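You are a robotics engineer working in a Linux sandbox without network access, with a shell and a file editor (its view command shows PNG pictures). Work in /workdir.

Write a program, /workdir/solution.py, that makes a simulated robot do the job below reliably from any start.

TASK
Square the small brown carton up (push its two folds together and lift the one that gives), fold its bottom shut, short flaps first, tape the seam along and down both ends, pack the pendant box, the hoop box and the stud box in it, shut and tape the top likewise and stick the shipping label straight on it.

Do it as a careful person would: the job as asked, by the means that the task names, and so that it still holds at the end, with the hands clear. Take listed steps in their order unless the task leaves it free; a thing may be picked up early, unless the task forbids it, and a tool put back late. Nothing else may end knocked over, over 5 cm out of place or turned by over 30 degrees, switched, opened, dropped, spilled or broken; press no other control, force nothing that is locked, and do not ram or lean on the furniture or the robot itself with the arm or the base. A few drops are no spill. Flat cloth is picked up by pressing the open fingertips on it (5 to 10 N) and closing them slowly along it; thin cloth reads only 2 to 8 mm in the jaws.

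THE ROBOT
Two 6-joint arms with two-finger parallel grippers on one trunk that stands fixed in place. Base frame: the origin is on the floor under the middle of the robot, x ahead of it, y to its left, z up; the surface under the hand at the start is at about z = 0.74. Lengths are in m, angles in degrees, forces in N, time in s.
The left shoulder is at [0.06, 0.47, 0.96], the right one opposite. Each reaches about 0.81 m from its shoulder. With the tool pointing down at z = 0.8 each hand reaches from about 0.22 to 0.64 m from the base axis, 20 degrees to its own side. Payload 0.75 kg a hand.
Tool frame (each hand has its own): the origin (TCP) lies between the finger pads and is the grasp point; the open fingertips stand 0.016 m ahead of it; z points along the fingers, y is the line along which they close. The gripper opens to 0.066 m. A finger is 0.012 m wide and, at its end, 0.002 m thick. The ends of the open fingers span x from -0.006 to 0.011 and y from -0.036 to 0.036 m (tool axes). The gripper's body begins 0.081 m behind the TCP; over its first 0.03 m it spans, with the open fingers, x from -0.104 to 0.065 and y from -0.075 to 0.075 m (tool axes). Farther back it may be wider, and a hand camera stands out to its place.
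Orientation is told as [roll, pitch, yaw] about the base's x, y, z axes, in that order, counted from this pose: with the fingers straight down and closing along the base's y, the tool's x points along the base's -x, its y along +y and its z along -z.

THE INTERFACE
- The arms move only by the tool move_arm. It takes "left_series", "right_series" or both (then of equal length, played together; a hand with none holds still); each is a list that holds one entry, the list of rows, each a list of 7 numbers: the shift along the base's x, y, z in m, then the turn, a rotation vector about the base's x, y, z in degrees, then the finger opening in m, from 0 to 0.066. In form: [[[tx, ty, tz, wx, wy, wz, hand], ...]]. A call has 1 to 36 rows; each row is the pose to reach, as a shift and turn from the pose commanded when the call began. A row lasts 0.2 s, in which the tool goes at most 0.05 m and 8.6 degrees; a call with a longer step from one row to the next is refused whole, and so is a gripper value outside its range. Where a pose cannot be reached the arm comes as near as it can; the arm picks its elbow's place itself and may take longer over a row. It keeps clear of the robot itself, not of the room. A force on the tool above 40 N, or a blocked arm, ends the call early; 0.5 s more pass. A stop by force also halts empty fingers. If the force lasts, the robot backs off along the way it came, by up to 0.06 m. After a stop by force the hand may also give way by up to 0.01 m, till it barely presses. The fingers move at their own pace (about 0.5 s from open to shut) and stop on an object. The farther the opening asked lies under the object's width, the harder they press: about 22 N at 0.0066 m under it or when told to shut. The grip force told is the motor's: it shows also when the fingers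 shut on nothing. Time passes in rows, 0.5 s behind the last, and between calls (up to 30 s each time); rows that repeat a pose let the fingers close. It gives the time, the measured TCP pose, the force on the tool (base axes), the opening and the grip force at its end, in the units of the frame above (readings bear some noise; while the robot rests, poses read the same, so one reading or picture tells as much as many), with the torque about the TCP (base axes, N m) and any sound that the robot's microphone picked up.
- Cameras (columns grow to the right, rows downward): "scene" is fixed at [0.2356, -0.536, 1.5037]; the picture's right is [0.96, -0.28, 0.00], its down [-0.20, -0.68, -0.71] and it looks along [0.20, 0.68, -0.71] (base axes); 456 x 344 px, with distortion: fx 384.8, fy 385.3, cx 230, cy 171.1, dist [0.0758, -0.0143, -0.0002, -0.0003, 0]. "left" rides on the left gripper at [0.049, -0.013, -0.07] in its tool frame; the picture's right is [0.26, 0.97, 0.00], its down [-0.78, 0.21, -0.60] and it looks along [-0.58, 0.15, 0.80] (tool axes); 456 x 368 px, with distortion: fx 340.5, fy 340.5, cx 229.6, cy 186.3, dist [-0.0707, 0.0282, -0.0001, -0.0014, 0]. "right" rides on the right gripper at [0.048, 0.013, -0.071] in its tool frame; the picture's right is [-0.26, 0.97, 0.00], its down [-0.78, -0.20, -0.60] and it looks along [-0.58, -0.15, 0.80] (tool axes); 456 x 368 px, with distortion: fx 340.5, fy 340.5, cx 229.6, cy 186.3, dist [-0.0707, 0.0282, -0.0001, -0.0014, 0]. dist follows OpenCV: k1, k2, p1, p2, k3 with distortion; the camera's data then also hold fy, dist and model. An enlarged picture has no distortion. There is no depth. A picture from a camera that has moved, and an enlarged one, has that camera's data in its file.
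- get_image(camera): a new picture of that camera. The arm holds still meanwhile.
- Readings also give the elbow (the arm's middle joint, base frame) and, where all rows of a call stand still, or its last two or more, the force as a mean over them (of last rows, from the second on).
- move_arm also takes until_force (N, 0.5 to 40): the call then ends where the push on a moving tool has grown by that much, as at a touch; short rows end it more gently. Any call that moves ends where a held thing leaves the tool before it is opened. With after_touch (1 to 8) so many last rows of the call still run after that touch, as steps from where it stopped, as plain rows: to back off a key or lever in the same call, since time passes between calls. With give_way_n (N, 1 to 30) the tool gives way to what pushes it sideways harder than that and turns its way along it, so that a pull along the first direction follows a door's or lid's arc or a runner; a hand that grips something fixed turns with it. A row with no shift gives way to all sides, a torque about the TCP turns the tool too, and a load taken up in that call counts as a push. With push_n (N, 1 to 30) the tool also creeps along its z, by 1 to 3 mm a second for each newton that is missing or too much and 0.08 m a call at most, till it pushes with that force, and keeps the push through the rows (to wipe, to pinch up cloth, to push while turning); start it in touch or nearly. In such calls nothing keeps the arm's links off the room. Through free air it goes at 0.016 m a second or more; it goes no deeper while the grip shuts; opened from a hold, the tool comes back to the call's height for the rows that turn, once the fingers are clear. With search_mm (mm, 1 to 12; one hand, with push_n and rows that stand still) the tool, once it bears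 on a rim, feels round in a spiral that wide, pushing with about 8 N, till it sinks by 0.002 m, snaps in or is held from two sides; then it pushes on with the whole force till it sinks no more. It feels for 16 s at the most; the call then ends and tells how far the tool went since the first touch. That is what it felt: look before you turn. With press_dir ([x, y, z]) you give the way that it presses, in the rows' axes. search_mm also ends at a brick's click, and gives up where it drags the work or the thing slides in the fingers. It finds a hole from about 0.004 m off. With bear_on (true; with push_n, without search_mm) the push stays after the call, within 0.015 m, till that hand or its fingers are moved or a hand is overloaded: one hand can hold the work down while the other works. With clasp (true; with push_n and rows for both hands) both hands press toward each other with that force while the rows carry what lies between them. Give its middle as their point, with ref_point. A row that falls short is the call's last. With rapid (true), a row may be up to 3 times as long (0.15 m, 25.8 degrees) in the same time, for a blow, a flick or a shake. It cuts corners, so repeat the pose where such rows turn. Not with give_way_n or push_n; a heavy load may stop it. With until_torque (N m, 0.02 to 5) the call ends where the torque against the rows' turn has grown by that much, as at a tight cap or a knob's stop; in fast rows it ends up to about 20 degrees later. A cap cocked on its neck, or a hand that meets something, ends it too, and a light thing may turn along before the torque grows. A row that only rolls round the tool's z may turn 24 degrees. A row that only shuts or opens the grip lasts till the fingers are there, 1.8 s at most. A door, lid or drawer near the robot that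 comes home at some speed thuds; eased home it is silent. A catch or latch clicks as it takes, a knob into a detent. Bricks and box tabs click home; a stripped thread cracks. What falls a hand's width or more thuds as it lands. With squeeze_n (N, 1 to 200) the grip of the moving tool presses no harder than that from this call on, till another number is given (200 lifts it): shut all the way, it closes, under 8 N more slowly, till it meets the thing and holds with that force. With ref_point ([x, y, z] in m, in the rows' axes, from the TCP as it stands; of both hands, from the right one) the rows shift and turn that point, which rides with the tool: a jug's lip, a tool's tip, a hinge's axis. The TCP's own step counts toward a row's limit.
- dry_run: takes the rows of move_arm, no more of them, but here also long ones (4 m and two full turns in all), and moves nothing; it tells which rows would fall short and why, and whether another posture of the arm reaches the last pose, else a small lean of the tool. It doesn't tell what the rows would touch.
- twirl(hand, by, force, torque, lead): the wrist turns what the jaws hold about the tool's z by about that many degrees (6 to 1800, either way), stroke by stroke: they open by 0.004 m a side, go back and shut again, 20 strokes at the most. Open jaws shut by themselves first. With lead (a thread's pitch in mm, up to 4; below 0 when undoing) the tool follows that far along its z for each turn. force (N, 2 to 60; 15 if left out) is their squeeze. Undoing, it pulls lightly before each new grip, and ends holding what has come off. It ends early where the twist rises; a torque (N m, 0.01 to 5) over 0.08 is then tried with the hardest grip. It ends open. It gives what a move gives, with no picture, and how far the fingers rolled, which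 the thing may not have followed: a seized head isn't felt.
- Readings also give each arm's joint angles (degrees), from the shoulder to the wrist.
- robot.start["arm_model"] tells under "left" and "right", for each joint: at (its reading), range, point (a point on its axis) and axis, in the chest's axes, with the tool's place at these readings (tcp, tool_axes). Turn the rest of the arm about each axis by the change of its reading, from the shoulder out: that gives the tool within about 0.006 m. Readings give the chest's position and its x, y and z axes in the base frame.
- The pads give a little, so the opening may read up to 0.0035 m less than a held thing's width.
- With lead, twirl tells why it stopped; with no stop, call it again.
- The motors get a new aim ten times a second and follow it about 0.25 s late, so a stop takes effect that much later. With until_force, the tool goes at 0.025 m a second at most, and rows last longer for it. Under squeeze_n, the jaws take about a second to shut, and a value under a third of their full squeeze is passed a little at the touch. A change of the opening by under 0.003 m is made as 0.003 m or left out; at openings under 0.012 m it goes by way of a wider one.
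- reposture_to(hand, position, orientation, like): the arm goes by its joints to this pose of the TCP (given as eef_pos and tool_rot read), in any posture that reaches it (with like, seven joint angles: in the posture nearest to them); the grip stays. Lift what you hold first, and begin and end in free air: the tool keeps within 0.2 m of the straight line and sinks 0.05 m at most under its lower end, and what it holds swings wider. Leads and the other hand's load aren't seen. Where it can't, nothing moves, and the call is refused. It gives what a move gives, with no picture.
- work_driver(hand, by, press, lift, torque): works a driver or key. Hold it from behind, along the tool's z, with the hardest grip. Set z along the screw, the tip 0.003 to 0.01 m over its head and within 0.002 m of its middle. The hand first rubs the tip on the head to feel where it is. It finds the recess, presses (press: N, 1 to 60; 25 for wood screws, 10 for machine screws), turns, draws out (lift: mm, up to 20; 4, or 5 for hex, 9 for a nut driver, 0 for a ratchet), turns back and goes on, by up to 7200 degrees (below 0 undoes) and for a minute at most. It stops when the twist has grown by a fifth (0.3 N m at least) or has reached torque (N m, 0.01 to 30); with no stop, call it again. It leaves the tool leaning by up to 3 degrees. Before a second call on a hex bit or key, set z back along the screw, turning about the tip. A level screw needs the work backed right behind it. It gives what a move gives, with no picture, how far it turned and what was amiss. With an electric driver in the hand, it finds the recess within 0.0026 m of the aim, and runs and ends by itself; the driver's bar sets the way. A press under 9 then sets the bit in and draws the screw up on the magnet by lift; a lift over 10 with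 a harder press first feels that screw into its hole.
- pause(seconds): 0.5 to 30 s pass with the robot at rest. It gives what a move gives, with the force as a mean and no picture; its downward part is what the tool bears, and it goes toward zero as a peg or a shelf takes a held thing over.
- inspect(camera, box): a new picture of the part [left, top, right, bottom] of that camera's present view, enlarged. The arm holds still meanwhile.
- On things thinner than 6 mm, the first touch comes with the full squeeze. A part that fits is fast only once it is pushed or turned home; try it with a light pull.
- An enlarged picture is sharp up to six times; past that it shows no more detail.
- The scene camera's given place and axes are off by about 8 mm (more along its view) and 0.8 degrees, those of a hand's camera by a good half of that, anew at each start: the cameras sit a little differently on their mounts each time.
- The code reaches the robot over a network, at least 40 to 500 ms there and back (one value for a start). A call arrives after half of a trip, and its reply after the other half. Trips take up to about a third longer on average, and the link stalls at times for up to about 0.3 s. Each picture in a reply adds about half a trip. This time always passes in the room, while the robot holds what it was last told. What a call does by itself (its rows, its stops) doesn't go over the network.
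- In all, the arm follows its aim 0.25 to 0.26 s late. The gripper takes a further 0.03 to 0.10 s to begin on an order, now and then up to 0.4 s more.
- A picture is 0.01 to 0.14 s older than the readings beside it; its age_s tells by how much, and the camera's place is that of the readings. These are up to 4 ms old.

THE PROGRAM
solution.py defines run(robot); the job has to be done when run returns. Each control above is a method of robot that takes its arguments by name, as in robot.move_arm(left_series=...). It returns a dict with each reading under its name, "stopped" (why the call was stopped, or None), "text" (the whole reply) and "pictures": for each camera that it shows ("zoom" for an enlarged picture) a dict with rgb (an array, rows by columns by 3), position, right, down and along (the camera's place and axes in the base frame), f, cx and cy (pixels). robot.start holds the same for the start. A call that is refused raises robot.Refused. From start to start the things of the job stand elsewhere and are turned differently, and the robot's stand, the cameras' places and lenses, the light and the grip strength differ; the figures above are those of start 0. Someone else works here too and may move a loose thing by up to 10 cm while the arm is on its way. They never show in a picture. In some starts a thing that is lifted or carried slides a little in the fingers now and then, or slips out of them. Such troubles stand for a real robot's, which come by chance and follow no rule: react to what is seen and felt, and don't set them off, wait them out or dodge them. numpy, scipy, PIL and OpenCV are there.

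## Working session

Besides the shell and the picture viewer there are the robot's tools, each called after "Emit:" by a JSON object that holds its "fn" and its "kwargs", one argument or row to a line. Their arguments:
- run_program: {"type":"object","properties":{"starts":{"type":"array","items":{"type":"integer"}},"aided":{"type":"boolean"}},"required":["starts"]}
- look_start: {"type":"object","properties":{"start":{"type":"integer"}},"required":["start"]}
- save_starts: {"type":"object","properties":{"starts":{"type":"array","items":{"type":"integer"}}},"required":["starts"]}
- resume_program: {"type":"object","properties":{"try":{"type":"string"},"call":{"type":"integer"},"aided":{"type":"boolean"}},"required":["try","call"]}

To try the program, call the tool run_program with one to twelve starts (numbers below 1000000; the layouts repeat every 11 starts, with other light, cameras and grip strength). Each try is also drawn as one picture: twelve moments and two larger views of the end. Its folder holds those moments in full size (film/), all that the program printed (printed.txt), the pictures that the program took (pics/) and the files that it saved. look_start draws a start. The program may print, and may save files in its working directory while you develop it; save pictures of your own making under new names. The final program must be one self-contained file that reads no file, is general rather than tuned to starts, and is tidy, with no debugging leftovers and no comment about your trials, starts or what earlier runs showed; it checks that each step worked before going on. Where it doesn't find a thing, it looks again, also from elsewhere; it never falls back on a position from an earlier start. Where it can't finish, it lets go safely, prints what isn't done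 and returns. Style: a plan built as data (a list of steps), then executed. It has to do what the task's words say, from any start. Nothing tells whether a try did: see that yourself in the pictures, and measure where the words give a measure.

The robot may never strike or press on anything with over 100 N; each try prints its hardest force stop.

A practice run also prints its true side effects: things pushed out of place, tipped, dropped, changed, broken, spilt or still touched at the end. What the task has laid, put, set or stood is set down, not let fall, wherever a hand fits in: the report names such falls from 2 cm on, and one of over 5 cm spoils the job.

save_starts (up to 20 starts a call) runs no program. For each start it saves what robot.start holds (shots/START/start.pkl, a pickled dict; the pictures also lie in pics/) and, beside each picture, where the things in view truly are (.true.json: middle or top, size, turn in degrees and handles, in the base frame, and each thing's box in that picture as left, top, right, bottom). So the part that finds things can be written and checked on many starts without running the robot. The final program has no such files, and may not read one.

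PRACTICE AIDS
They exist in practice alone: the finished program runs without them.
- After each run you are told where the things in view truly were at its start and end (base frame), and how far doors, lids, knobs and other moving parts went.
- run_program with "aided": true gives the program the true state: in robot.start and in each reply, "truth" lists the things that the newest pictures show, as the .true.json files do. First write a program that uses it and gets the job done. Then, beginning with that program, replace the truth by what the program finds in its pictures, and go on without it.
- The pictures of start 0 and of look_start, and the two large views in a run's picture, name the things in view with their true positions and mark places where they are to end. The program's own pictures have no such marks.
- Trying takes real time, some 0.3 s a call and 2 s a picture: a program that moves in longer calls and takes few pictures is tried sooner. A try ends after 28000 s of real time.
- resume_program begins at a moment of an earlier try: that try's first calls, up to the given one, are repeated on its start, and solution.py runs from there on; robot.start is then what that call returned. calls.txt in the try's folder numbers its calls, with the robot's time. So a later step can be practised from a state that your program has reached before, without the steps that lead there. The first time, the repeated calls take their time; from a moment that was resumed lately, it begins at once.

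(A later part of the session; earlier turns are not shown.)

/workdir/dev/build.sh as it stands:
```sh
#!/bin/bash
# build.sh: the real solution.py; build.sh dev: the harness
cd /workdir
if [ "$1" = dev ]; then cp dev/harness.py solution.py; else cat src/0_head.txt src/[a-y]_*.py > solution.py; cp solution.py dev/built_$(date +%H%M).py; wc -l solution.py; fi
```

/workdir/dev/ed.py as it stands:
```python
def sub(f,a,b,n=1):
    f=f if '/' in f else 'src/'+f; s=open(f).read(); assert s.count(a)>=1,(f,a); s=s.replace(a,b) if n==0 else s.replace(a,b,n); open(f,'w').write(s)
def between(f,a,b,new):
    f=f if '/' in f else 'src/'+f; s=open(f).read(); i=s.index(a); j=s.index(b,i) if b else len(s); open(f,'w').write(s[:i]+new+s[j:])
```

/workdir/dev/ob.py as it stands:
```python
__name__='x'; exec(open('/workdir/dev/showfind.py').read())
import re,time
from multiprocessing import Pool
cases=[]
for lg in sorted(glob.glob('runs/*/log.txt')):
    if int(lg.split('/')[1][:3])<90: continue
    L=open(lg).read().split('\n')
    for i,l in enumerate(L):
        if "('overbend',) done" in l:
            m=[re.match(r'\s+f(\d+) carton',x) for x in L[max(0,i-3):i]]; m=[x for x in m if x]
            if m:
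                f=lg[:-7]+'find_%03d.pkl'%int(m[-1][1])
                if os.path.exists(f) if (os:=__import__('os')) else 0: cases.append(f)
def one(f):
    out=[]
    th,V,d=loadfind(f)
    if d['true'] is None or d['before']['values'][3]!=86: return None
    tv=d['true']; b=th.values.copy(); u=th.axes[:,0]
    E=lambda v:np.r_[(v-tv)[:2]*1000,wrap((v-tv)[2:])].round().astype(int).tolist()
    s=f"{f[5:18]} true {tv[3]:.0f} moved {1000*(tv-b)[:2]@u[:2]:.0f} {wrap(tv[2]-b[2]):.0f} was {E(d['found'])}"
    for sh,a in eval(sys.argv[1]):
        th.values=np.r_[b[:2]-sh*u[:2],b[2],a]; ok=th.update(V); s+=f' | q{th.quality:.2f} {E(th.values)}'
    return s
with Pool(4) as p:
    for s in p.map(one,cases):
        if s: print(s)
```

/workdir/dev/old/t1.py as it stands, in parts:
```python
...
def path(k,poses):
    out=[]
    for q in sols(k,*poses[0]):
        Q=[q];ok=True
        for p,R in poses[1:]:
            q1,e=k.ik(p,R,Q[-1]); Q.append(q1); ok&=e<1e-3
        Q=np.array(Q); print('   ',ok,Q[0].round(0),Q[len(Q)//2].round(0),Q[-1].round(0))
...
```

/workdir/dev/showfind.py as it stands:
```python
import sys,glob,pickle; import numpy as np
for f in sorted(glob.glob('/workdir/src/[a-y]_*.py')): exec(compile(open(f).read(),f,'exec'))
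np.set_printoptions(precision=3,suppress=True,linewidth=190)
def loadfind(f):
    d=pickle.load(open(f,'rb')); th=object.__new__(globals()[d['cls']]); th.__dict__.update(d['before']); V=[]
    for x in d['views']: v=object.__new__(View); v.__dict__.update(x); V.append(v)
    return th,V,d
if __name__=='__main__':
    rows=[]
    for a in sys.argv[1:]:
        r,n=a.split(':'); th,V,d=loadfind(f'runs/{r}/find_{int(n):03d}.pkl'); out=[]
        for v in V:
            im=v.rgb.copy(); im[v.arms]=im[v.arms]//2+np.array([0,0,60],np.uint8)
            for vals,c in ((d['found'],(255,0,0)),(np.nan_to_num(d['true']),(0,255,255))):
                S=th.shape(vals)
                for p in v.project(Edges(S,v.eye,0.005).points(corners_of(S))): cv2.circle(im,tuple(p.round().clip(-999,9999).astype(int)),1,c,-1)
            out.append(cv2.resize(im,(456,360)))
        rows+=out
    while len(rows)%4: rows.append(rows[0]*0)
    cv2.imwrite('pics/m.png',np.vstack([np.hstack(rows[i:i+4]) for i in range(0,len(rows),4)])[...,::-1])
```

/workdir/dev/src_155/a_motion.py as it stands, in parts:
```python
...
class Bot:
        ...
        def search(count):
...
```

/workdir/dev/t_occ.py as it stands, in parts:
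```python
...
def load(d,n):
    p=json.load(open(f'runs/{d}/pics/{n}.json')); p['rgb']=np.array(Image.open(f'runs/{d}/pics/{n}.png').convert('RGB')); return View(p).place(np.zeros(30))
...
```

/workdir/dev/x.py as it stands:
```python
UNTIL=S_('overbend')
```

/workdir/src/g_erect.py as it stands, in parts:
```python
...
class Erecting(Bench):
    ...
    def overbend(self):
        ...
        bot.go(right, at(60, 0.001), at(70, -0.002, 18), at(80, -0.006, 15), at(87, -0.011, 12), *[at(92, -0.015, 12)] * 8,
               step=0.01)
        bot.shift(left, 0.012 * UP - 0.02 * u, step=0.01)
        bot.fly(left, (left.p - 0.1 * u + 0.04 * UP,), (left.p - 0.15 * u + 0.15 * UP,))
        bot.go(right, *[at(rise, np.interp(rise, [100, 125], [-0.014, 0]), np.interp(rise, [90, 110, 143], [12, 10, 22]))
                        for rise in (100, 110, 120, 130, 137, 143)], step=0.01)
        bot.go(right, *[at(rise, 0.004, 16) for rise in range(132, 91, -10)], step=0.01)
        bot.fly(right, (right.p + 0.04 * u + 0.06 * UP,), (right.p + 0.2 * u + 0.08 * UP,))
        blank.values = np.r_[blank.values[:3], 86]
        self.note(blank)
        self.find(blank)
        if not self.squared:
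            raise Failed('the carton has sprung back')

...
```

```bash
cd /workdir && python3 - <<'E'
s=open('dev/ob.py').read()
s=s.replace("with Pool(4) as p:\n    for s in p.map(one,cases):\n        if s: print(s)","for s in map(one,cases):\n    if s: print(s,flush=True)")
open('dev/ob.py','w').write(s)
E
time python3 dev/ob.py '[(0.035,80)]'
```

```text
099_start22/f true 78 moved -41 -0 was [-1, -24, 0, 8] | q0.79 [-1, -2, 1, 1]
099_start26/f true 80 moved -47 -1 was [1, -30, 1, 12] | q0.71 [-1, -1, 0, 0]
099_start28/f true 79 moved -35 2 was [4, 2, -3, -1] | q0.69 [2, -2, -1, 0]
108_start56/f true 81 moved -40 1 was [-1, -8, 0, 3] | q0.70 [-1, 1, 0, -1]
108_start57/f true 78 moved -44 2 was [0, 1, 0, -1] | q0.65 [0, 1, 1, 0]
108_start59/f true 81 moved -40 3 was [-1, -5, 0, 1] | q0.72 [1, 2, 0, -1]
108_start62/f true 79 moved -48 0 was [0, 0, 0, -1] | q0.67 [-1, -1, 0, 0]
108_start63/f true 80 moved -39 2 was [1, -15, 0, 6] | q0.71 [0, -1, 0, 1]
109_start66/f true 80 moved -45 0 was [-1, 2, 0, -1] | q0.69 [0, 1, 0, 0]
109_start69/f true 79 moved -41 1 was [-2, -25, -1, 7] | q0.67 [-1, -5, -1, 0]
109_start71/f true 81 moved -41 -0 was [0, -2, 1, 1] | q0.66 [1, -2, 1, -1]
109_start72/f true 80 moved -37 0 was [-1, -6, 0, 2] | q0.68 [-1, 1, 1, 0]
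109_start75/f true 80 moved -36 -0 was [-1, -8, 1, 3] | q0.82 [1, 2, 0, -1]
109_start76/f true 80 moved -42 -0 was [-2, 3, 0, -1] | q0.78 [-2, 1, 0, 0]
111_start1002 true 80 moved -43 1 was [-2, -2, 0, 1] | q0.71 [-2, -2, 1, 1]
111_start1003 true 78 moved -51 2 was [-1, 0, 0, -1] | q0.79 [-1, 1, 1, 0]
119_start1008 true 81 moved -45 1 was [0, -5, 0, 2] | q0.69 [0, 1, 1, -1]
120_start1008 true 79 moved -50 0 was [0, 3, 1, -1] | q0.69 [0, -1, 0, 0]
120_start1009 true 80 moved -38 1 was [1, -11, 1, 4] | q0.75 [1, 0, 0, 0]
128_start1006 true 80 moved -46 1 was [1, 0, 0, -2] | q0.69 [1, -1, 0, -1]
128_start1008 true 81 moved -44 1 was [0, -7, 0, 1] | q0.76 [0, 2, 1, -1]
128_start1010 true 81 moved -42 -0 was [2, -1, 0, 1] | q0.66 [1, 0, 0, 0]
128_start1011 true 81 moved -41 2 was [1, -4, 0, 1] | q0.63 [1, -2, 0, 1]
128_start62/f true 80 moved -48 2 was [-2, 1, 0, -2] | q0.64 [-3, -2, 1, -1]
128_start63/f true 79 moved -38 1 was [0, -14, 1, 5] | q0.69 [0, -2, 0, 1]
134_start1010 true 81 moved -37 2 was [6, -32, -1, 12] | q0.65 [2, 0, 0, 1]
134_start1021 true 79 moved -43 1 was [1, -13, 0, 5] | q0.79 [0, 1, 0, -1]
134_start1022 true 81 moved -45 1 was [-1, -1, 1, 0] | q0.81 [-1, 0, 1, 0]
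141_start1032 true 79 moved -41 1 was [0, -6, 0, 3] | q0.83 [1, 2, 0, 0]
142_start1030 true 91 moved -40 1 was [-1, -4, 0, 0] | q0.70 [-1, -3, 0, 0]
143_start1030 true 82 moved -44 1 was [0, -15, -1, 3] | q0.77 [-1, 2, 1, -1]
145_start1030 true 82 moved -44 1 was [0, -16, 0, 4] | q0.78 [0, 2, 0, -2]
146_start1030 true 82 moved -41 3 was [0, -8, -1, 1] | q0.77 [0, 1, 0, -2]
154_start1057 true 80 moved -45 0 was [-1, -1, 0, 0] | q0.78 [0, 1, 0, 0]
154_start1058 true 79 moved -39 1 was [-1, -5, 0, 2] | q0.80 [-1, 1, 0, -1]
154_start1062 true 79 moved -51 2 was [0, 3, 1, -2] | q0.80 [1, 2, 0, -1]
154_start1064 true 82 moved -48 5 was [5, -2, 0, 1] | q0.74 [4, -2, 0, -1]
161_start1071 true 81 moved -47 1 was [2, 0, 0, -1] | q0.81 [2, 1, 0, -1]
164_start1076 true 80 moved -36 2 was [3, -19, 0, 6] | q0.74 [2, 0, 0, 1]
164_start1079 true 80 moved -42 1 was [-4, -8, 1, 3] | q0.65 [-2, 0, 0, 0]
real	1m2.093s
user	0m57.986s
sys	0m3.088s
```

```bash
cd /workdir && python3 - <<'E'
exec(open('dev/ed.py').read())
sub('src/g_erect.py',"blank.values = np.r_[blank.values[:3], 86]","blank.values = np.r_[blank.values[:2] - 0.04 * u[:2], yaw, 80]")
E
cat > dev/priors.py <<'E'
import glob,re,pickle,os,collections,numpy as np
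np.set_printoptions(precision=0,suppress=True,linewidth=190)
wrap=lambda a:(a+180)%360-180
D=collections.defaultdict(list)
for lg in sorted(glob.glob('runs/*/log.txt')):
    if int(lg.split('/')[1][:3])<108: continue
    pend=[]; seen=collections.Counter()
    for l in open(lg):
        m=re.match(r'\s+f(\d+) ',l)
        if m: pend.append(int(m[1]))
        if l.startswith(('RETRY','STOP')): pend=[]
        m=re.match(r"== (\d+) \('(\w+)'",l)
        if m:
            top='top' if int(m[1])>23 else 'bot'
            for j,n in enumerate(pend):
                f=lg[:-7]+'find_%03d.pkl'%n
                if not os.path.exists(f): continue
                d=pickle.load(open(f,'rb'))
                if d['true'] is None or d['cls'] in('Box','TippedBox'): continue
                g=lambda v:np.r_[(v-d['true'])[:2]*1000,wrap((v-d['true'])[2:]),np.zeros(8)][:4]
                D[(top,m[2],d['cls'],'last' if j==len(pend)-1 else 'early')].append(np.r_[g(d['before']['values']),g(d['found'])])
            pend=[]
for k,v in D.items():
    v=np.nan_to_num(np.array(v))
    if len(v)>3: print(' '.join(k).ljust(38),str(len(v)).rjust(3),'prior med',np.median(v[:,:4],0),'p90',np.percentile(abs(v[:,:4]),90,0),'found p90',np.percentile(abs(v[:,4:]),90,0),'max',abs(v[:,4:]).max(0))
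E
time python3 dev/priors.py
```

```text
bot see_blank Blank last                45 prior med [-1.  0.  0.  0.] p90 [4. 4. 1. 1.] found p90 [3. 4. 0. 1.] max [15. 16.  1.  6.]
bot slide_blank Blank early            110 prior med [-1. -1.  0. -0.] p90 [8. 8. 9. 1.] found p90 [2. 3. 1. 1.] max [5. 4. 2. 2.]
bot slide_blank Blank last              39 prior med [-5.  2. -2. -0.] p90 [ 7.  7.  5. 16.] found p90 [3. 3. 1. 1.] max [3. 5. 1. 2.]
bot lift_fold Blank last                38 prior med [-3.  4. -0.  5.] p90 [6. 6. 1. 6.] found p90 [3. 7. 1. 3.] max [ 5. 10.  2.  4.]
bot overbend Blank last                 37 prior med [ -3. -43.  -1.   6.] p90 [ 7. 48.  2.  7.] found p90 [ 2. 16.  1.  5.] max [ 6. 32.  1. 12.]
bot stand_up Blank early                31 prior med [-0. -2.  0.  1.] p90 [ 2. 14.  1.  5.] found p90 [ 2. 14.  1.  6.] max [ 6. 33.  2. 13.]
bot stand_up Carton last                31 prior med [1. 0. 1. 0.] p90 [4. 3. 3. 3.] found p90 [4. 3. 1. 1.] max [7. 3. 1. 2.]
bot place_for_folding Carton last       30 prior med [1. 0. 0. 1.] p90 [3. 2. 1. 1.] found p90 [3. 3. 1. 1.] max [4. 3. 2. 2.]
bot fold_short_flaps Carton last        30 prior med [1. 0. 0. 1.] p90 [3. 3. 1. 1.] found p90 [2. 2. 1. 1.] max [4. 2. 1. 1.]
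bot hold_short_flaps Carton early       30 prior med [ -5. -13.  -0.   3.] p90 [ 9. 25.  2.  5.] found p90 [2. 2. 1. 1.] max [3. 3. 1. 2.]
bot hold_short_flaps Carton last        30 prior med [-1.  0. -0.  0.] p90 [3. 2. 1. 1.] found p90 [2. 2. 1. 1.] max [3. 2. 1. 2.]
bot fold_near_flap Carton early         30 prior med [-0. -0.  0.  1.] p90 [2. 2. 1. 1.] found p90 [2. 2. 1. 1.] max [5. 3. 1. 2.]
bot fold_near_flap Carton last          30 prior med [-2.  2. -0.  1.] p90 [3. 4. 1. 1.] found p90 [3. 3. 1. 1.] max [4. 4. 1. 2.]
bot fold_far_flap Carton last           30 prior med [ 0. -0.  0.  0.] p90 [2. 2. 0. 1.] found p90 [2. 2. 0. 1.] max [3. 3. 1. 2.]
bot take_gun Gun early                   8 prior med [-0. -0.  0.  0.] p90 [24.  6.  6.  0.] found p90 [2. 3. 1. 0.] max [3. 4. 1. 0.]
bot take_gun Gun last                   45 prior med [ 0. -0.  0.  0.] p90 [14.  7.  5.  0.] found p90 [2. 3. 1. 0.] max [3. 4. 2. 0.]
bot hold_top Carton early               47 prior med [ 1. -1.  0. -0.] p90 [5. 3. 1. 1.] found p90 [2. 2. 1. 1.] max [ 4. 18.  4.  3.]
bot hold_top Carton last                40 prior med [ 0.  0.  0. -0.] p90 [8. 5. 1. 1.] found p90 [3. 3. 1. 1.] max [30. 43.  2.  2.]
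bot run_tape Carton last                30 prior med [-0. -0.  0.  0.] p90 [3. 3. 1. 1.] found p90 [24.  4.  1.  1.] max [33. 30.  2.  2.]
bot lay_gun Gun last                    12 prior med [-7. -1. -6.  0.] p90 [14.  9.  8.  0.] found p90 [1. 2. 1. 0.] max [2. 2. 1. 0.]
bot turn_over Carton early              17 prior med [ 1.  5. -1.  1.] p90 [3. 8. 2. 1.] found p90 [2. 2. 1. 1.] max [2. 3. 1. 2.]
bot turn_over Carton last               13 prior med [ 1.  1.  1. -0.] p90 [4. 4. 3. 3.] found p90 [1. 2. 1. 1.] max [1. 3. 1. 1.]
bot place_for_packing Carton early      15 prior med [ 0.  1.  0. -0.] p90 [1. 2. 1. 1.] found p90 [1. 2. 1. 1.] max [1. 3. 1. 1.]
bot place_for_packing Carton last       15 prior med [ 3. -1.  1.  0.] p90 [4. 2. 2. 1.] found p90 [2. 1. 0. 1.] max [3. 1. 1. 1.]
bot pack Carton early                   11 prior med [ 0. -0.  0.  0.] p90 [2. 1. 0. 1.] found p90 [2. 1. 0. 1.] max [2. 3. 1. 1.]
top pack Carton early                   33 prior med [-0.  1.  0. -0.] p90 [ 4. 13.  1.  1.] found p90 [1. 2. 1. 1.] max [4. 3. 2. 3.]
top place_for_folding Carton early      30 prior med [1. 0. 0. 0.] p90 [ 3. 93.  2.  2.] found p90 [ 2. 93.  1.  2.] max [  4. 205.   3.   3.]
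top place_for_folding Carton last       15 prior med [2. 2. 1. 0.] p90 [2. 4. 2. 1.] found p90 [1. 3. 0. 1.] max [2. 4. 0. 1.]
top fold_short_flaps Carton last        15 prior med [0. 1. 0. 0.] p90 [1. 3. 0. 1.] found p90 [2. 2. 0. 1.] max [2. 3. 1. 1.]
top hold_short_flaps Carton early       15 prior med [-0.  2.  0.  0.] p90 [ 6. 25.  1.  1.] found p90 [1. 1. 0. 1.] max [2. 2. 1. 1.]
top hold_short_flaps Carton last        15 prior med [-0.  0.  0.  0.] p90 [1. 2. 0. 1.] found p90 [1. 2. 0. 1.] max [1. 3. 0. 1.]
top fold_near_flap Carton early         14 prior med [-0.  0.  0.  0.] p90 [1. 2. 0. 1.] found p90 [4. 2. 1. 1.] max [7. 2. 1. 1.]
top fold_near_flap Carton last          14 prior med [-1.  0.  0.  0.] p90 [3. 3. 1. 1.] found p90 [4. 2. 0. 1.] max [6. 4. 1. 2.]
top fold_far_flap Carton last           14 prior med [-0.  1.  0. -0.] p90 [2. 1. 0. 1.] found p90 [1. 2. 0. 1.] max [2. 2. 0. 1.]
top take_gun Gun early                  14 prior med [1. 0. 0. 0.] p90 [19.  5.  2.  0.] found p90 [10.  4.  1.  0.] max [21.  6.  3.  0.]
top take_gun Gun last                   16 prior med [1. 0. 0. 0.] p90 [3. 2. 1. 0.] found p90 [3. 3. 1. 0.] max [3. 4. 2. 0.]
top hold_top Carton early               14 prior med [-0.  0.  0.  0.] p90 [1. 1. 0. 1.] found p90 [2. 1. 0. 1.] max [2. 1. 1. 1.]
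top hold_top Carton last                14 prior med [-1. -0.  0. -0.] p90 [2. 2. 0. 1.] found p90 [2. 2. 1. 2.] max [2. 9. 1. 2.]
top run_tape Carton last                14 prior med [-0. -1.  0. -1.] p90 [2. 2. 1. 2.] found p90 [3. 1. 1. 1.] max [25.  3.  1.  2.]
top lay_gun Gun last                    10 prior med [-1. -1.  1.  0.] p90 [10.  4.  4.  0.] found p90 [2. 1. 1. 0.] max [3. 2. 1. 0.]
top take_label Label last               14 prior med [-1.  1.  0.  0.] p90 [3. 2. 1. 0.] found p90 [2. 2. 1. 0.] max [2. 2. 2. 0.]
top lay_label Carton early              15 prior med [-0.  1.  0.  0.] p90 [2. 3. 1. 1.] found p90 [2. 3. 0. 1.] max [2. 3. 0. 2.]
top lay_label LaidLabel last            14 prior med [ 0. -1.  0.  0.] p90 [3. 3. 2. 0.] found p90 [2. 2. 1. 0.] max [3. 3. 2. 0.]
top stick_label Carton early            14 prior med [-1.  0.  0. -0.] p90 [2. 3. 1. 1.] found p90 [2. 2. 0. 2.] max [2. 3. 0. 2.]
top stick_label LaidLabel last          14 prior med [-0.  0. -0.  0.] p90 [4. 3. 3. 0.] found p90 [1. 1. 0. 0.] max [3. 2. 1. 0.]
bot place_for_taping Carton early       30 prior med [ 0. -0.  0.  0.] p90 [3. 2. 1. 1.] found p90 [3. 2. 1. 1.] max [3. 2. 1. 1.]
bot place_for_taping Carton last        27 prior med [-1.  2. -0. -1.] p90 [3. 3. 1. 2.] found p90 [2. 2. 0. 1.] max [2. 3. 1. 1.]
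top place_for_label Carton early         8 prior med [-0.  0.  0.  1.] p90 [1. 2. 0. 1.] found p90 [1. 1. 0. 1.] max [1. 1. 0. 1.]
top place_for_label Carton last          7 prior med [-0.  1.  1.  0.] p90 [2. 2. 1. 1.] found p90 [1. 1. 1. 0.] max [2. 1. 1. 0.]
top place_for_taping Carton early        5 prior med [-1. -0.  0. -0.] p90 [3. 4. 1. 0.] found p90 [1. 1. 0. 0.] max [1. 1. 0. 0.]
top place_for_taping Carton last         5 prior med [ 1.  2.  1. -0.] p90 [2. 2. 1. 0.] found p90 [1. 1. 0. 0.] max [1. 1. 0. 0.]
bot check_tape Carton last              13 prior med [-1.  1.  0. -0.] p90 [3. 2. 1. 1.] found p90 [2. 2. 0. 1.] max [3. 2. 1. 2.]
bot restore_gun Gun last                13 prior med [-5.  0.  0.  0.] p90 [15.  8.  7.  0.] found p90 [2. 3. 1. 0.] max [3. 4. 1. 0.]
top check_tape Carton last               4 prior med [-1. -0.  0.  1.] p90 [1. 1. 1. 1.] found p90 [1. 1. 0. 1.] max [1. 1. 0. 1.]
top restore_gun Gun last                 4 prior med [3. 3. 0. 0.] p90 [4. 4. 1. 0.] found p90 [2. 4. 1. 0.] max [2. 5. 1. 0.]
real	0m7.002s
user	0m0.846s
sys	0m1.248s
```

```bash
cd /workdir && grep -H "carton .*err \[" runs/1[0-6]*/log.txt | python3 -c "
import sys,re
for l in sys.stdin:
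    if int(l[5:8])<108: continue
    e=eval(re.search(r'err (\[.*?\])',l)[1])
    if len(e)>4 and max(map(abs,e[:2]))>12: print(l[5:].rstrip()[:150])
"; cat src/g_fold.py | sed -n 1,75p
```

```text
108_start56/log.txt:  f47 carton s q0.61 [ 0.369 -0.024] [-92, 93, 1, 0, 0, 2] err [-2, -203, -3, 3, 0, 0, 0, 0] 0s
108_start62/log.txt:  f37 carton sr q0.31 [0.446 0.148] [-92, 87, 90, 90, 51, 36] err [41, 36, 9, -3, 3, 3, 1, -12] 3s
109_start66/log.txt:  f51 carton s q0.59 [ 0.369 -0.024] [-90, 90, 0, 0, 0, 0] err [-1, -81, 0, 0, 0, 0, 0, 0] 0s
109_start66/log.txt:  f63 carton sr q0.40 [0.411 0.114] [-101, 91, 90, 90, 92, 94] err [25, -3, 0, 1, 0, 0, 2, 4] 1s
109_start71/log.txt:  f44 carton s q0.64 [ 0.353 -0.028] [-91, 90, 0, 1, 1, 0] err [-4, -205, 0, 0, 0, 0, 0, 0] 0s
109_start75/log.txt:  f56 carton s q0.61 [ 0.366 -0.019] [-91, 93, 1, -1, 2, 0] err [0, -203, -2, 3, 0, 0, 0, 0] 0s
109_start75/log.txt:  f58 carton s q0.60 [ 0.367 -0.019] [-91, 93, 1, -1, 2, 0] err [0, -203, -3, 3, 0, 0, 0, 0] 0s
109_start76/log.txt:  f67 carton s q0.68 [ 0.369 -0.019] [-90, 91, -1, 1, 1, 1] err [-2, -202, 0, 1, 0, 0, 0, 0] 0s
128_start1011/log.txt:  f33 carton s q0.34 [0.434 0.173] [-97, 88, 90, 90, 92, 90] err [30, 40, 2, 1, 0, 0, 3, -1] 0s
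128_start1011/log.txt:  f34 carton sr q0.37 [0.437 0.164] [-97, 86, 90, 89, 93, 95] err [33, 30, 2, -1, 0, -1, 3, 5] 1s
128_start62/log.txt:  f33 carton sr q0.37 [0.428 0.116] [-102, 87, 90, 90, 93, 95] err [29, 1, 1, -1, 1, 1, 3, 5] 1s
128_start63/log.txt:  f36 carton sr q0.31 [0.421 0.114] [-101, 91, 90, 90, 88, 94] err [23, -5, 0, 2, 0, 0, -2, 3] 1s
129_start1010/log.txt:  f41 carton sr q0.51 [0.437 0.12 ] [-101, 90, 90, 90, 90, 93] err [25, -4, 0, 1, 0, 0, 0, 2] 1s
129_start1010/log.txt:  f48 carton sr q0.31 [0.465 0.113] [-102, 89, 90, 90, 48, 36] err [55, -11, 0, 0, 0, 0, -42, -54] 2s
129_start1010/log.txt:  f49 carton sr q0.28 NOT FOUND [0.465 0.113] [-102, 89, 90, 90, 90, 90] err [94, -29, 3, 0, 0, 0, 0, 0] 1s
129_start1010/log.txt:  f50 carton sr q0.19 NOT FOUND [0.465 0.113] [-102, 89, 90, 90, 50, 35] err [90, -26, 5, 0, 0, 0, -40, -55] 2s
154_start1062/log.txt:  f37 carton s q0.39 [0.408 0.137] [-103, 90, 90, 86, 54, 32] err [4, 18, -4, 1, 2, -1, 5, -1] 1s
154_start1062/log.txt:  f38 carton s q0.31 [0.413 0.162] [-100, 91, 90, 90, 90, 90] err [7, 43, 0, 1, 0, 0, 2, -1] 0s


# ---------------------------------------------------------------- folding the flaps

# Level fingers bear on a short flap's edge and take it along, then draw back onto its face:
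# the tips' way inward and up from the hinge, and the hand's lean.
SHORT_FOLD = [(-0.02, 0.11, 88), (0.015, 0.1, 88), (0.015, 0.078, 88), (0.036, 0.072, 88), (0.054, 0.064, 88), (0.07, 0.051, 88),
              (0.081, 0.036, 86), (0.087, 0.021, 84), (0.08, 0.011, 80), (0.066, 0.002, 72), (0.05, -0.002, 60)]
# A long flap is stiff at first: how far it is folded, and the force on its edge.
LONG_FOLD = [(0, 7), (15, 8), (30, 5), (45, 3), (54, 3), (66, 2), (80, 2), (92, 2), (92, 2)]
# How the flaps rest when they are let go after each part of the folding.
FOLD_STATES = [(0, 0, 0, 0), (54, 54, 2, 0), (85, 85, 30, 0), (88, 88, 52, 0), (88, 88, 52, 34)]


def flank(point, course, lean, opening, back=0.0):
    """The pose that lays the fingers' lower side on a point, so far back from their tips."""
    axes = tilt(course, lean, 180)
    return by_tip(point + (0.006 + 0.123 * back) * axes[:, 0] + back * axes[:, 2], axes, opening)


class Folding(Bench):
    def on_carton(self, u, n, z):
        """A point given along, across and above the middle of the carton's rim."""
        return self.carton.centre + self.carton.axes @ [u, n, z]

    def watch(self, *folds, plain=0.0):
        """Looks how the carton has shifted under the hands, which stay where they are; a match must be so plain to count.
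        The folds are told as they should be, followed by two bounds where they are to be read."""
        carton, views = self.carton, self.glance(self.carton)
        expected = carton.values = np.r_[carton.values[:4], [np.ravel(fold)[0] for fold in folds]]
        if carton.update(views, far=False) and carton.quality < plain:
            carton.values = expected
        for k, fold in enumerate(folds):
            if np.ndim(fold):
                carton.read_fold(views, k, *fold[1:], 12)
        self.note(carton)

    def see_folds(self, states):
        """Looks, with the hands out of the way, how far the folding has got."""
        self.park()
        views = self.overview(self.carton)
        self.carton.recognise(views, states)
        if not self.carton.update(views):
            self.seek(self.carton)
        self.note(self.carton)

    @property
    def short_flaps_caught(self):
        return self.carton.folds[:2].min() > 75 and self.carton.folds[2] > 22

    @property
    def folded(self):
        return self.short_flaps_caught and self.carton.folds[3] > 18

    def at_short_flap(self, hand, inward, up, lean):
        course = self.carton.values[2] + 90 - 90 * hand.sign
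        return flank(self.on_carton(hand.sign * (inward - HALF_LONG - CARD / 2), 0, up), course, lean, 0.04)

    def fold_short_flaps(self):
        """Presses both short flaps down at once, so that their pushes cancel."""
        def go():
            paths = {hand: [self.at_short_flap(hand, *stop) for stop in SHORT_FOLD] for hand in self.hands}
            for hand, path in paths.items():
                self.bot.travel(hand, path, ['carton', 'label'])
            return paths

        if self.short_flaps_caught:
            return
        paths = self.line_up(self.carton, go)
        self.carton.bent = True
        self.bot.play({hand: path[:2] for hand, path in paths.items()}, free=True, step=0.012)
        for part in (slice(2, 8), slice(8, None)):
            self.bot.play({hand: path[part] for hand, path in paths.items()}, step=0.006, swing=3)
            self.bot.settle({hand: path[part][-1][0] for hand, path in paths.items()})
```

```bash
cd /workdir && cat src/0_head.txt && sed -n 75,200p src/g_fold.py && cat src/i_tape.py
```

```text
"""Sets a flat carton up, tapes its bottom, packs three boxes in it, tapes its top and labels it.

The hand cameras first look at the table from many sides, which tells the errors of the joints and the cameras.
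Things are found by fitting their edges to the pictures. PLAN, at the end, lists the steps of the job.
"""

    def hold_short_flaps(self):
        """The left hand takes over both short flaps from above, which frees the right one."""
        bot, left, right = self.bot, self.left, self.right

        def holding(fold, up=0.0, across=0.048):
            n = self.carton.axes[:, 1]
            return by_tip(self.on_carton(0.067 * (sin(fold) - 1), across, 0.067 * cos(fold) + up + 0.002),
                          frame(0.2 * n - UP, -n), OPEN)

        if self.short_flaps_caught:
            return
        bot.go(left, self.at_short_flap(left, 0.045, 0.025, 66), self.at_short_flap(left, 0.03, 0.05, 70), step=0.012)
        bot.fly(left, self.at_short_flap(left, 0, 0.11, 70))
        self.watch(50, 90, *self.carton.folds[2:])
        path = [holding(50, 0.06, 0.03), holding(50, 0.012), *map(holding, (50, 60, 75, 95))]
        bot.travel(left, path, ['carton'])
        bot.fly(left, path[1])
        bot.settle({left: left.p})
        bot.go(left, *path[2:], step=0.005)
        bot.go(right, self.at_short_flap(right, 0.04, 0.02, 66), self.at_short_flap(right, 0, 0.05, 70), step=0.012)
        bot.fly(right, self.at_short_flap(right, -0.05, 0.09, 75))
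        self.watch((93, 45, 100), (93, 45, 100), *self.carton.folds[2:])
        if self.carton.folds[:2].min() < 68:
            raise Failed('a short flap has got away from the fingers')

    def at_near_flap(self, fold, force=0.0, up=0.0, back=0.0):
        """The right finger's flank on the edge of the near long flap."""
        edge = self.on_carton(0.04, FLAP * sin(fold) - HALF_WIDE - CARD / 2 - back, CARD + FLAP * cos(fold) + up)
        pose = flank(edge, self.carton.values[2] + 120, min(self.lean, np.interp(fold, [50, 92], [88, 64])), 0, 0.018)
        return self.right.pressing(pose, force * (0.25 * self.carton.axes[:, 1] - UP), edge)

    def fold_near_flap(self):
        """Presses the near long flap over the short ones, so that the left hand can leave them."""
        bot, left, right, near = self.bot, self.left, self.right, self.at_near_flap
        held, start = not self.short_flaps_caught, max(self.carton.folds[2], 0)

        def route(_, lean, push=0):
            self.lean = lean
            return [near(start, 0, 0.03, 0.04), near(start, 0, 0.015, 0.004), near(start, 0, 0, 0.004),
                    *[near(max(fold, start), min(force, push)) for fold, force in LONG_FOLD]]

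        if self.folded:
            return
        option = self.choose(route, [(right, lean) for lean in range(88, 67, -3)], ['carton']) or (right, 66)
        bot.travel(right, route(*option), ['carton'])
        path = route(right, self.lean, 10 if held else 2)
        bot.fly(right, path[1])
        bot.go(right, *path[2:8], step=0.007)
        self.watch(92, 92, (52, 0, 75), self.carton.folds[3])
        if self.carton.folds[2] < 30:
            raise Failed('the near long flap is stuck')
        if held:
            bot.fly(left, (left.p + 0.105 * UP - 0.02 * self.carton.axes[:, 1],))
        bot.track(right, route(right, self.lean, 2)[8:], step=0.008, swing=3)
        self.watch(90, 90, 90, 0)

    def fold_far_flap(self):
        """Draws the far long flap in. Let go, the long flaps spring half way up but keep the short ones down."""
        bot, left, right, near = self.bot, self.left, self.right, self.at_near_flap

        def far(fold, off=0.007, up=0.0):
            n, radius = self.carton.axes[:, 1], np.interp(fold, [0, 40], [0.06, 0.055])
            tip = self.on_carton(-0.045, HALF_WIDE + CARD / 2, CARD + up) + arc(90 - fold, -n, radius) + arc(180 - fold, -n, off)
            return by_tip(tip, frame(0.55 * n - UP, -n), OPEN)

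        if self.folded:
            return
        bot.travel(left, [far(0, 0.04, 0.04), far(0, 0.04), far(40), far(78)], ['carton'], 0.002)
        bot.fly(left, far(0, 0.04))
        bot.track(left, [far(0, 0.025), far(20, 0.012), far(40), far(60, 0.005), far(78, 0.003)], 0.008, step=0.008)
        bot.go(left, far(70), far(50), far(35), far(35, 0.01, 0.05), step=0.015)
        bot.go(right, near(70), near(50), near(35), near(35, 0, 0.02), step=0.015)
        bot.fly(right, near(35, 0, 0.05, 0.06))
        self.check_folds()

    def check_folds(self):
        self.see_folds(FOLD_STATES)
        if not self.folded:
            raise Failed('the flaps have sprung open again')


# ---------------------------------------------------------------- taping

PINCH = HANDLE + [0.01, 0, -0.013]      # where the fingertips hold the gun
NOSE = np.array([0.12, -0.06, -0.027])  # the corner on which it pivots as it is lifted
HANG = 50                               # it turns in the fingers till its handle rests on the gripper, at this lean
GUN_GRIPS = list(itertools.product((12, 6, 18), (0, 6, -6, 12, -12)))     # the hand's lean and swing
GRIP_STIFFNESS = 0.14                   # N m for each degree that the gun bends in the fingers
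RADIUS = 0.0125                         # of the roller
ROLL_FORCES = 12, 15                    # with which it is pressed on the seam: at first, and once that has left it bare
DRIFT = 0.008                           # it moves so far toward the robot as the soft arm presses it on
WALL = HALF_LONG + CARD + RADIUS
GIVE = 0.006                            # the gun gives by so much in the fingers at a light touch
WALL_AIM = {1: -0.001, -1: 0.006}       # across the seam, where it is set on the right and left walls, for it drifts there too
GUN_BALLS = np.array([(0, 0, 0, .06), (.06, -.04, 0, .032), (.105, -.057, -.014, .019), (.105, -.057, .014, .019),
                      *[(x, -.027, 0, .018) for x in (-.08, -.11, -.14, -.172)]])


class Taping(Folding):
    gun_home = None         # where the gun lay at first, and how it was taken up there
    hold = None             # the pose, force and point with which the right hand bears on the carton
    error = np.zeros(3)     # where the roller seems to be, less where its touches show it to be
    aside = 0               # how far across the seam it is aimed, so as to run on the seam
    roll_force = ROLL_FORCES[0]

    def gun_route(self, values, lean, swing):
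        """From above the handle, to the grip, and up with the gun."""
        flat, axes = spin(values[2] + swing), tilt(values[2] + swing, lean, 180)
        nose = at_height(values, GUN_LEVEL) + spin(values[2]) @ PINCH + flat @ (NOSE - PINCH)
        arch = [by_tip(nose + flat @ pitch(rise) @ (PINCH - NOSE), axes) for rise in np.linspace(0, HANG - lean, 4)]
        return [(arch[0][0] + 0.06 * UP, axes, 0.05), *arch, (arch[-1][0] + 0.03 * UP, axes)]

    def holds_gun(self):
        return 0.015 < self.left.width < 0.03

    def take_gun(self):
        bot, left = self.bot, self.left
        self.park(self.right)
        _, poses = self.approach(self.gun, lambda _, *grip: self.gun_route(self.gun.values, *grip),
                                 [(left, *grip) for grip in GUN_GRIPS], ['table'])
        bot.fly(left, (poses[1][0] + 0.03 * UP,), step=0.015)
        bot.settle({left: left.p})
        bot.go(left, poses[1], step=0.008)
        self.gun_home = self.gun_home or (self.gun.values, poses, left.follow(left.q, poses[2:])[-1])
        bot.grip(left, 0, squeeze_n=12)
        bot.go(left, *poses[2:], step=0.012)
        bot.grip(left, 0, squeeze_n=200)
        left.taken = self.gun_home[1:]
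        if not self.holds_gun():
            raise Failed('the tape gun is not in the hand')
        del bot.blocks['tape gun']
        self.hold_gun(PINCH - TIP * tilt(0, HANG, 180)[:, 2], tilt(0, HANG, 180))

    def hold_gun(self, place, axes):
        """Notes the pose of the tool in the axes of the gun."""
        self.gun_grip, self.left.load = (place, axes), np.c_[(GUN_BALLS[:, :3] - place) @ axes, GUN_BALLS[:, 3]]

    def held_gun(self):
        """The hub and the axes of the gun in the hand."""
        axes = self.left.rot @ self.gun_grip[1].T
        return self.left.pos - axes @ self.gun_grip[0], axes

    def sight_gun(self, views, spread):
        """Sees how the gun sits in the fingers. The spread is that of its shift and turn about the grip."""
        left, (hub, axes) = self.left, self.held_gun()

        def pose(values):
            turned = axes @ turn(values[3:])
            return hub + axes @ (PINCH + values[:3]) - turned @ PINCH, turned

        def shape(values):
            return placed(GUN, *pose(values))

        guesses = [np.multiply(spread, [shift, 0, shift, 0, swing, 0]) for shift in (-1.4, 0, 1.4)
                   for swing in np.linspace(-1.5, 1.5, 5)]
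        fits = [fit(views, shape, fit(views, shape, guess, spread), spread) for guess in guesses]
        hub, axes = pose(max(fits, key=lambda values: agreement(views, shape(values)) - norm(values / spread) / 100))
        self.hold_gun((left.pos - hub) @ axes, axes.T @ left.rot)

    def roller(self):
        """Where the roller is: along the seam, across it and above the top."""
        hub, axes = self.held_gun()
        return (hub + axes @ ROLLER - self.on_carton(0, 0, 1.5 * CARD)) @ self.carton.axes - self.error

    def at_roller(self, u, z, lean, inward=0.0, down=0.0):
        """The pose that has the roller so far along the seam and above the top, the handle leaning ahead (more, where the arm
        would else be stretched), and the roller pushing toward the left and down with those forces."""
        along = self.carton.axes[:, 0]
        roller = self.on_carton(u + self.error[0], self.aside, z + self.error[2] + 1.5 * CARD)
        force = -inward * along - down * UP
        for more in range(0, 21, 2):
            axes = frame(-self.carton.axes[:, 1], sin(lean + more) * along - cos(lean + more) * UP)
            axes = axes @ spin(np.cross(axes @ (ROLLER - PINCH), force) @ axes[:, 2] / GRIP_STIFFNESS)
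            pose = self.left.pressing((roller + axes @ (self.gun_grip[0] - ROLLER), axes @ self.gun_grip[1]), force, roller)
            if any(q[2] > 36 for q in self.left.postures(*pose)):
                break
        return pose

    @property
    def tab(self):
        """How far the tape goes down the ends: on the top seam, till it meets that of the bottom."""
        return 0.052 if self.carton.legs else 0.044

    def raise_gun(self):
        """Brings the gun upright to the carton's right end, and has all three cameras look at it there."""
        self.aside, self.error, self.hold = 0, np.zeros(3), None
        self.bot.travel(self.left, [self.at_roller(0.14, 0, 10), self.at_roller(0.135, -self.tab, 8)], ['carton'])
        self.sight_gun([self.eyes.look(self.left)], [0.008, 0.002, 0.002, 3, 5, 4])
        hub = self.held_gun()[0]
        views = [self.eyes.zoom(hub, 0.16)]
        if self.peer(self.right, hub - 0.04 * UP, 25, (40, 30, 50)):
            views.append(self.eyes.look(self.right))
        self.sight_gun([view for view in views if view], [0.003, 0.002, 0.005, 2, 4, 1])
        self.park(self.right)
        self.bot.fly(self.left, self.at_roller(0.15, 0.04, 10), step=0.015)

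    def press_top(self, u, stops):
        """The right finger comes down on the top through stops (across, up and lean) and bears on it beside the seam.
        The gripper's body passes close by the near rim, so where the hand does not get down it tries again less far in."""
        bot, right = self.bot, self.right

        def route(hand, swing):
            return [flank(self.on_carton(u, n - back, z), self.carton.values[2] + 90 + swing, lean, 0)
                    for n, z, lean in (*stops, (0.018, 0.006, 66))]

        for force, back in ((20, 0), (16, 0.005), (12, 0.009)):
            bent = [(right, swing) for swing in range(10, 41, 2)
                    if any(q[2] > 36 for q in right.postures(*route(right, swing)[-1][:2]))]
            poses = route(*self.choose(route, bent, ['carton']) or (right, 40))
            bot.travel(right, poses, ['carton'])
            bot.fly(right, poses[1], step=0.015)
            bot.settle({right: right.p})
            self.hold = poses[-1], -force * UP, self.on_carton(u, 0.018 - back, 0.006)
            with contextlib.suppress(Failed):
                bot.go(right, *poses[2:], step=0.008, swing=3)
                if right.lag[2] < 0.038:
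                    bot.go(right, right.pressing(*self.hold), step=0.008, swing=3)
                    if right.pos[2] < poses[-1][0][2] + 0.015:
                        return self.watch(90, 90, 90, 90, plain=0.46)
            self.let_top_go()
            self.watch(*self.carton.folds, plain=0.46)
        raise Failed('the right hand cannot bear on the carton')

    def unevenness(self):
        """Of the lightness beyond the right fingertip: where the far flap is up, the dark gap between the short ones shows."""
        view = self.eyes.look(self.right)
        points = np.array([self.on_carton(u, 0.042, 1.5 * CARD) for u in np.linspace(-0.06, 0.03, 16)])
        return np.ptp(view.at(view.tones, view.project(points))[:, 0])

    def hold_top(self):
        """A finger lies across both long flaps and holds them shut and the carton in its place."""
        for reach in (0, 0.006, 0.01):
            self.find(self.carton, ())
            self.press_top(-0.01, [(0.03, 0.09, 66), (0.053 + reach, 0.074, 63), (0.053 + reach, 0.06, 63),
                                   (0.034 + reach, 0.04, 68), (0.024, 0.02, 70), (0.02, 0.012, 68)])
            if self.unevenness() < 0.38:
                return
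            self.let_top_go()
            self.carton.values[6:] = 50, 35
        raise Failed('the long flaps do not stay under the finger')

    def let_top_go(self):
        right, axes, self.hold = self.right, self.right.rot, None
        aways = [(right.pos + 0.06 * UP - 0.06 * self.carton.axes[:, 1], tilt(heading(axes[:, 2]) + swing, 56, 180))
                 for swing in (0, 6, 12, 18)]
        away = next((pose for pose in aways if any(q[2] > 28 for q in right.postures(*pose))), aways[-1])
        self.bot.go(right, (right.pos + 0.012 * UP, axes), away, step=0.012, swing=3)

    def roll(self, *stops):
        """Takes the roller through stops. Gives what is heard: the tape rips as it comes off its roll and snaps as it parts."""
        self.bot.heard = ''
        for _ in range(3):
            tracks = {self.left: [self.at_roller(*stop) for stop in stops]}
            if self.hold:
                tracks[self.right] = [self.right.pressing(*self.hold)]
            try:
                self.bot.play(tracks, step=0.007, swing=2.5)
                break
            except Failed as trouble:
                print(f'roll: {trouble}')
                if not (self.hold and 'right hand' in str(trouble)):
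                    break
                self.hold, stops = (self.hold[0], 0.75 * self.hold[1], self.hold[2]), stops[-1:]
        if not self.holds_gun():
            raise Failed('the tape gun has slipped out of the hand')
        return self.bot.heard

    def steer(self, across=0.002, gain=0.7):
        """Aims the next moves back at the seam."""
        self.aside = np.clip(self.aside - gain * (self.roller()[1] - across), -0.025, 0.025)

    def tape_wall(self, end, lean, start, stop, force):
        """Rolls over an end wall in line with the seam. Unless the tape is heard to come off its roll, does so again,
        harder and further to either side."""
        for more, aside in ((0, 0), (1.5, 0.009), (1.5, -0.009), (3, 0), (3, 0.018), (3, -0.018)):
            across = WALL_AIM[end] + aside
            for _ in range(3):
                self.roll((end * 0.13, start, lean))
                stuck = self.roll((end * WALL, start, lean, end * 3))
                self.error[0] += 0.8 * (self.roller()[0] - end * (WALL - GIVE))
                if stuck or abs(self.roller()[1] - across) < 0.004:
                    break
                self.steer(across, 1)
            if 'rip' in ''.join([self.roll((end * WALL, z, lean, end * (force + more))) for z in (start, stop)]):
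                self.error[1] += aside
                return force + more
            self.roll((end * 0.135, stop, lean))
        raise Failed('the tape does not stick to the wall')

    def start_tape(self):
        """Sticks the tape's end on the right wall and rolls up over the edge."""
        self.bot.fly(self.left, self.at_roller(0.15, 0, 10), self.at_roller(0.135, -self.tab, 8), step=0.01)
        self.steer(-0.004)
        self.tape_wall(1, 8, -self.tab, -0.006, 5.6)
        self.roll((0.112, 0.012, 9, 2), (0.1, 0.022, 10))
        for u, z in ((0.085, 0.022), (0.079, 0.02)):
            self.steer(DRIFT, 0.8)
            self.roll((u, z, 12))
        for u, lean in ((0.079, 12), (0.072, 14)):
            self.tape_top(u, lean)

    def tape_top(self, u, lean):
        """Rolls along the top, and notes at what height the roller seems to lie on it."""
        heard = self.roll((u, RADIUS, lean, 0, self.roll_force))
        self.error[2] += self.roller()[2] - RADIUS
        if self.error[2] < -0.011:
            raise Failed('the roller is not on the top')
        return heard

    def run_tape(self):
        """Rolls along the seam, and the right hand takes hold again behind the gun."""
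        self.let_top_go()
        for u, lean in ((0.035, 18), (-0.015, 24), (-0.07, 38)):
            self.steer(gain=0.5)
            if 'rip' not in self.tape_top(u, lean):
                self.roll_force = ROLL_FORCES[1]
                raise Failed('no tape comes off the roll')
            self.carton.taped = max(self.carton.taped, HALF_LONG + CARD - u)
        self.press_top(0.025, [(0, 0.06, 66), (0.018, 0.025, 66)])

    def cut_tape(self, z, force):
        """Tilts the blade into the tape, and again lower on the wall unless it snaps."""
        for lower in (0, 0.01, 0.02):
            if lower:
                self.roll((-WALL, z, 63, -force), (-WALL, z - lower, 63, -force))
            if any(self.roll((-WALL, z - lower, lean, -force)).endswith('snap') for lean in (50, 38, 30, 24)):
                return
        raise Failed('the tape is not cut')

    def end_tape(self):
        """Rolls over the left edge and down the wall, and cuts the tape there."""
        self.steer()
        self.roll((-0.078, RADIUS, 50, 0, 8), (-0.09, RADIUS, 58, 0, 6), (-0.11, 0.003, 61), (-0.122, -0.003, 63))
        self.carton.taped = 2 * (HALF_LONG + CARD)
        self.steer(0.011)
        self.cut_tape(0.011 - self.tab, self.tape_wall(-1, 63, -0.014, 0.011 - self.tab, 6.6))
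        self.bot.fly(self.left, self.at_roller(-0.15, -0.03, 42), self.at_roller(-0.19, 0.03, 42), step=0.012)
        self.let_top_go()
        self.park(self.right)

    def lay_gun(self):
        """Lays the gun down where it was, nose first. Whether it lies right is seen later."""
        try:
            self.put_back(self.left)
            self.park()
        except Failed as trouble:
            print(f'lay_gun: {trouble}')
            self.let_go()

    def check_tape(self):
        """Looks whether the seam is covered from edge to edge: the tape has more colour than the card beside it."""
        views = self.overview(self.carton)
        self.carton.update(views, far=False)
        points = np.array([[self.on_carton(u, n, 1.5 * CARD) for u in np.linspace(-0.094, 0.094, 25)]
                           for n in (-0.05, -0.01, 0.01, 0.05)])
        taped = bare = 0
        for view in views:
            pixels = view.project(points)
            shown = (view.shows(pixels) & ~view.at(view.arms, pixels)).all(0)
            gain = [-0.5, 0.5, 0.5, -0.5] @ view.at(view.tones, pixels)[..., 1:].sum(-1)
            taped, bare = taped | shown & (gain > 0.2), bare | shown & (abs(gain) < 0.12)
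        if np.any(bare & ~taped):
            self.roll_force = ROLL_FORCES[1]
            raise Failed('a part of the seam is bare')

    def restore_gun(self):
        """Sees that the gun lies where it was, and lays it down anew if not."""
        self.find(self.gun)
        if np.any(abs(self.gun.values - self.gun_home[0]) > [0.03, 0.03, 20]):
            self.take_gun()
            self.lay_gun()
            raise Failed('the tape gun did not lie where it was')
```

```bash
cd /workdir && dev/build.sh && diff solution.py dev/solution_162.py; cp solution.py dev/solution_165.py && rm -rf dev/src_165 && cp -r src dev/src_165 && echo 'UNTIL=99' > dev/x.py && python3 dev/fake.py 3 2>&1 | tail -3; cmp solution.py dev/solution_165.py && python3 -c "import ast;ast.parse(open('solution.py').read());print('ok')"
```

```text
2428 solution.py
1588c1588
<         blank.values = np.r_[blank.values[:2] - 0.04 * u[:2], yaw, 80]
---
>         blank.values = np.r_[blank.values[:3], 86]
   end_tape {'roll:178 r table': 3, 'end_tape:258 r table': 3, 'let_top_go:168 r stand': -17}
END t 0
   calls 661 rows 1829 pics 116 46s
ok
```

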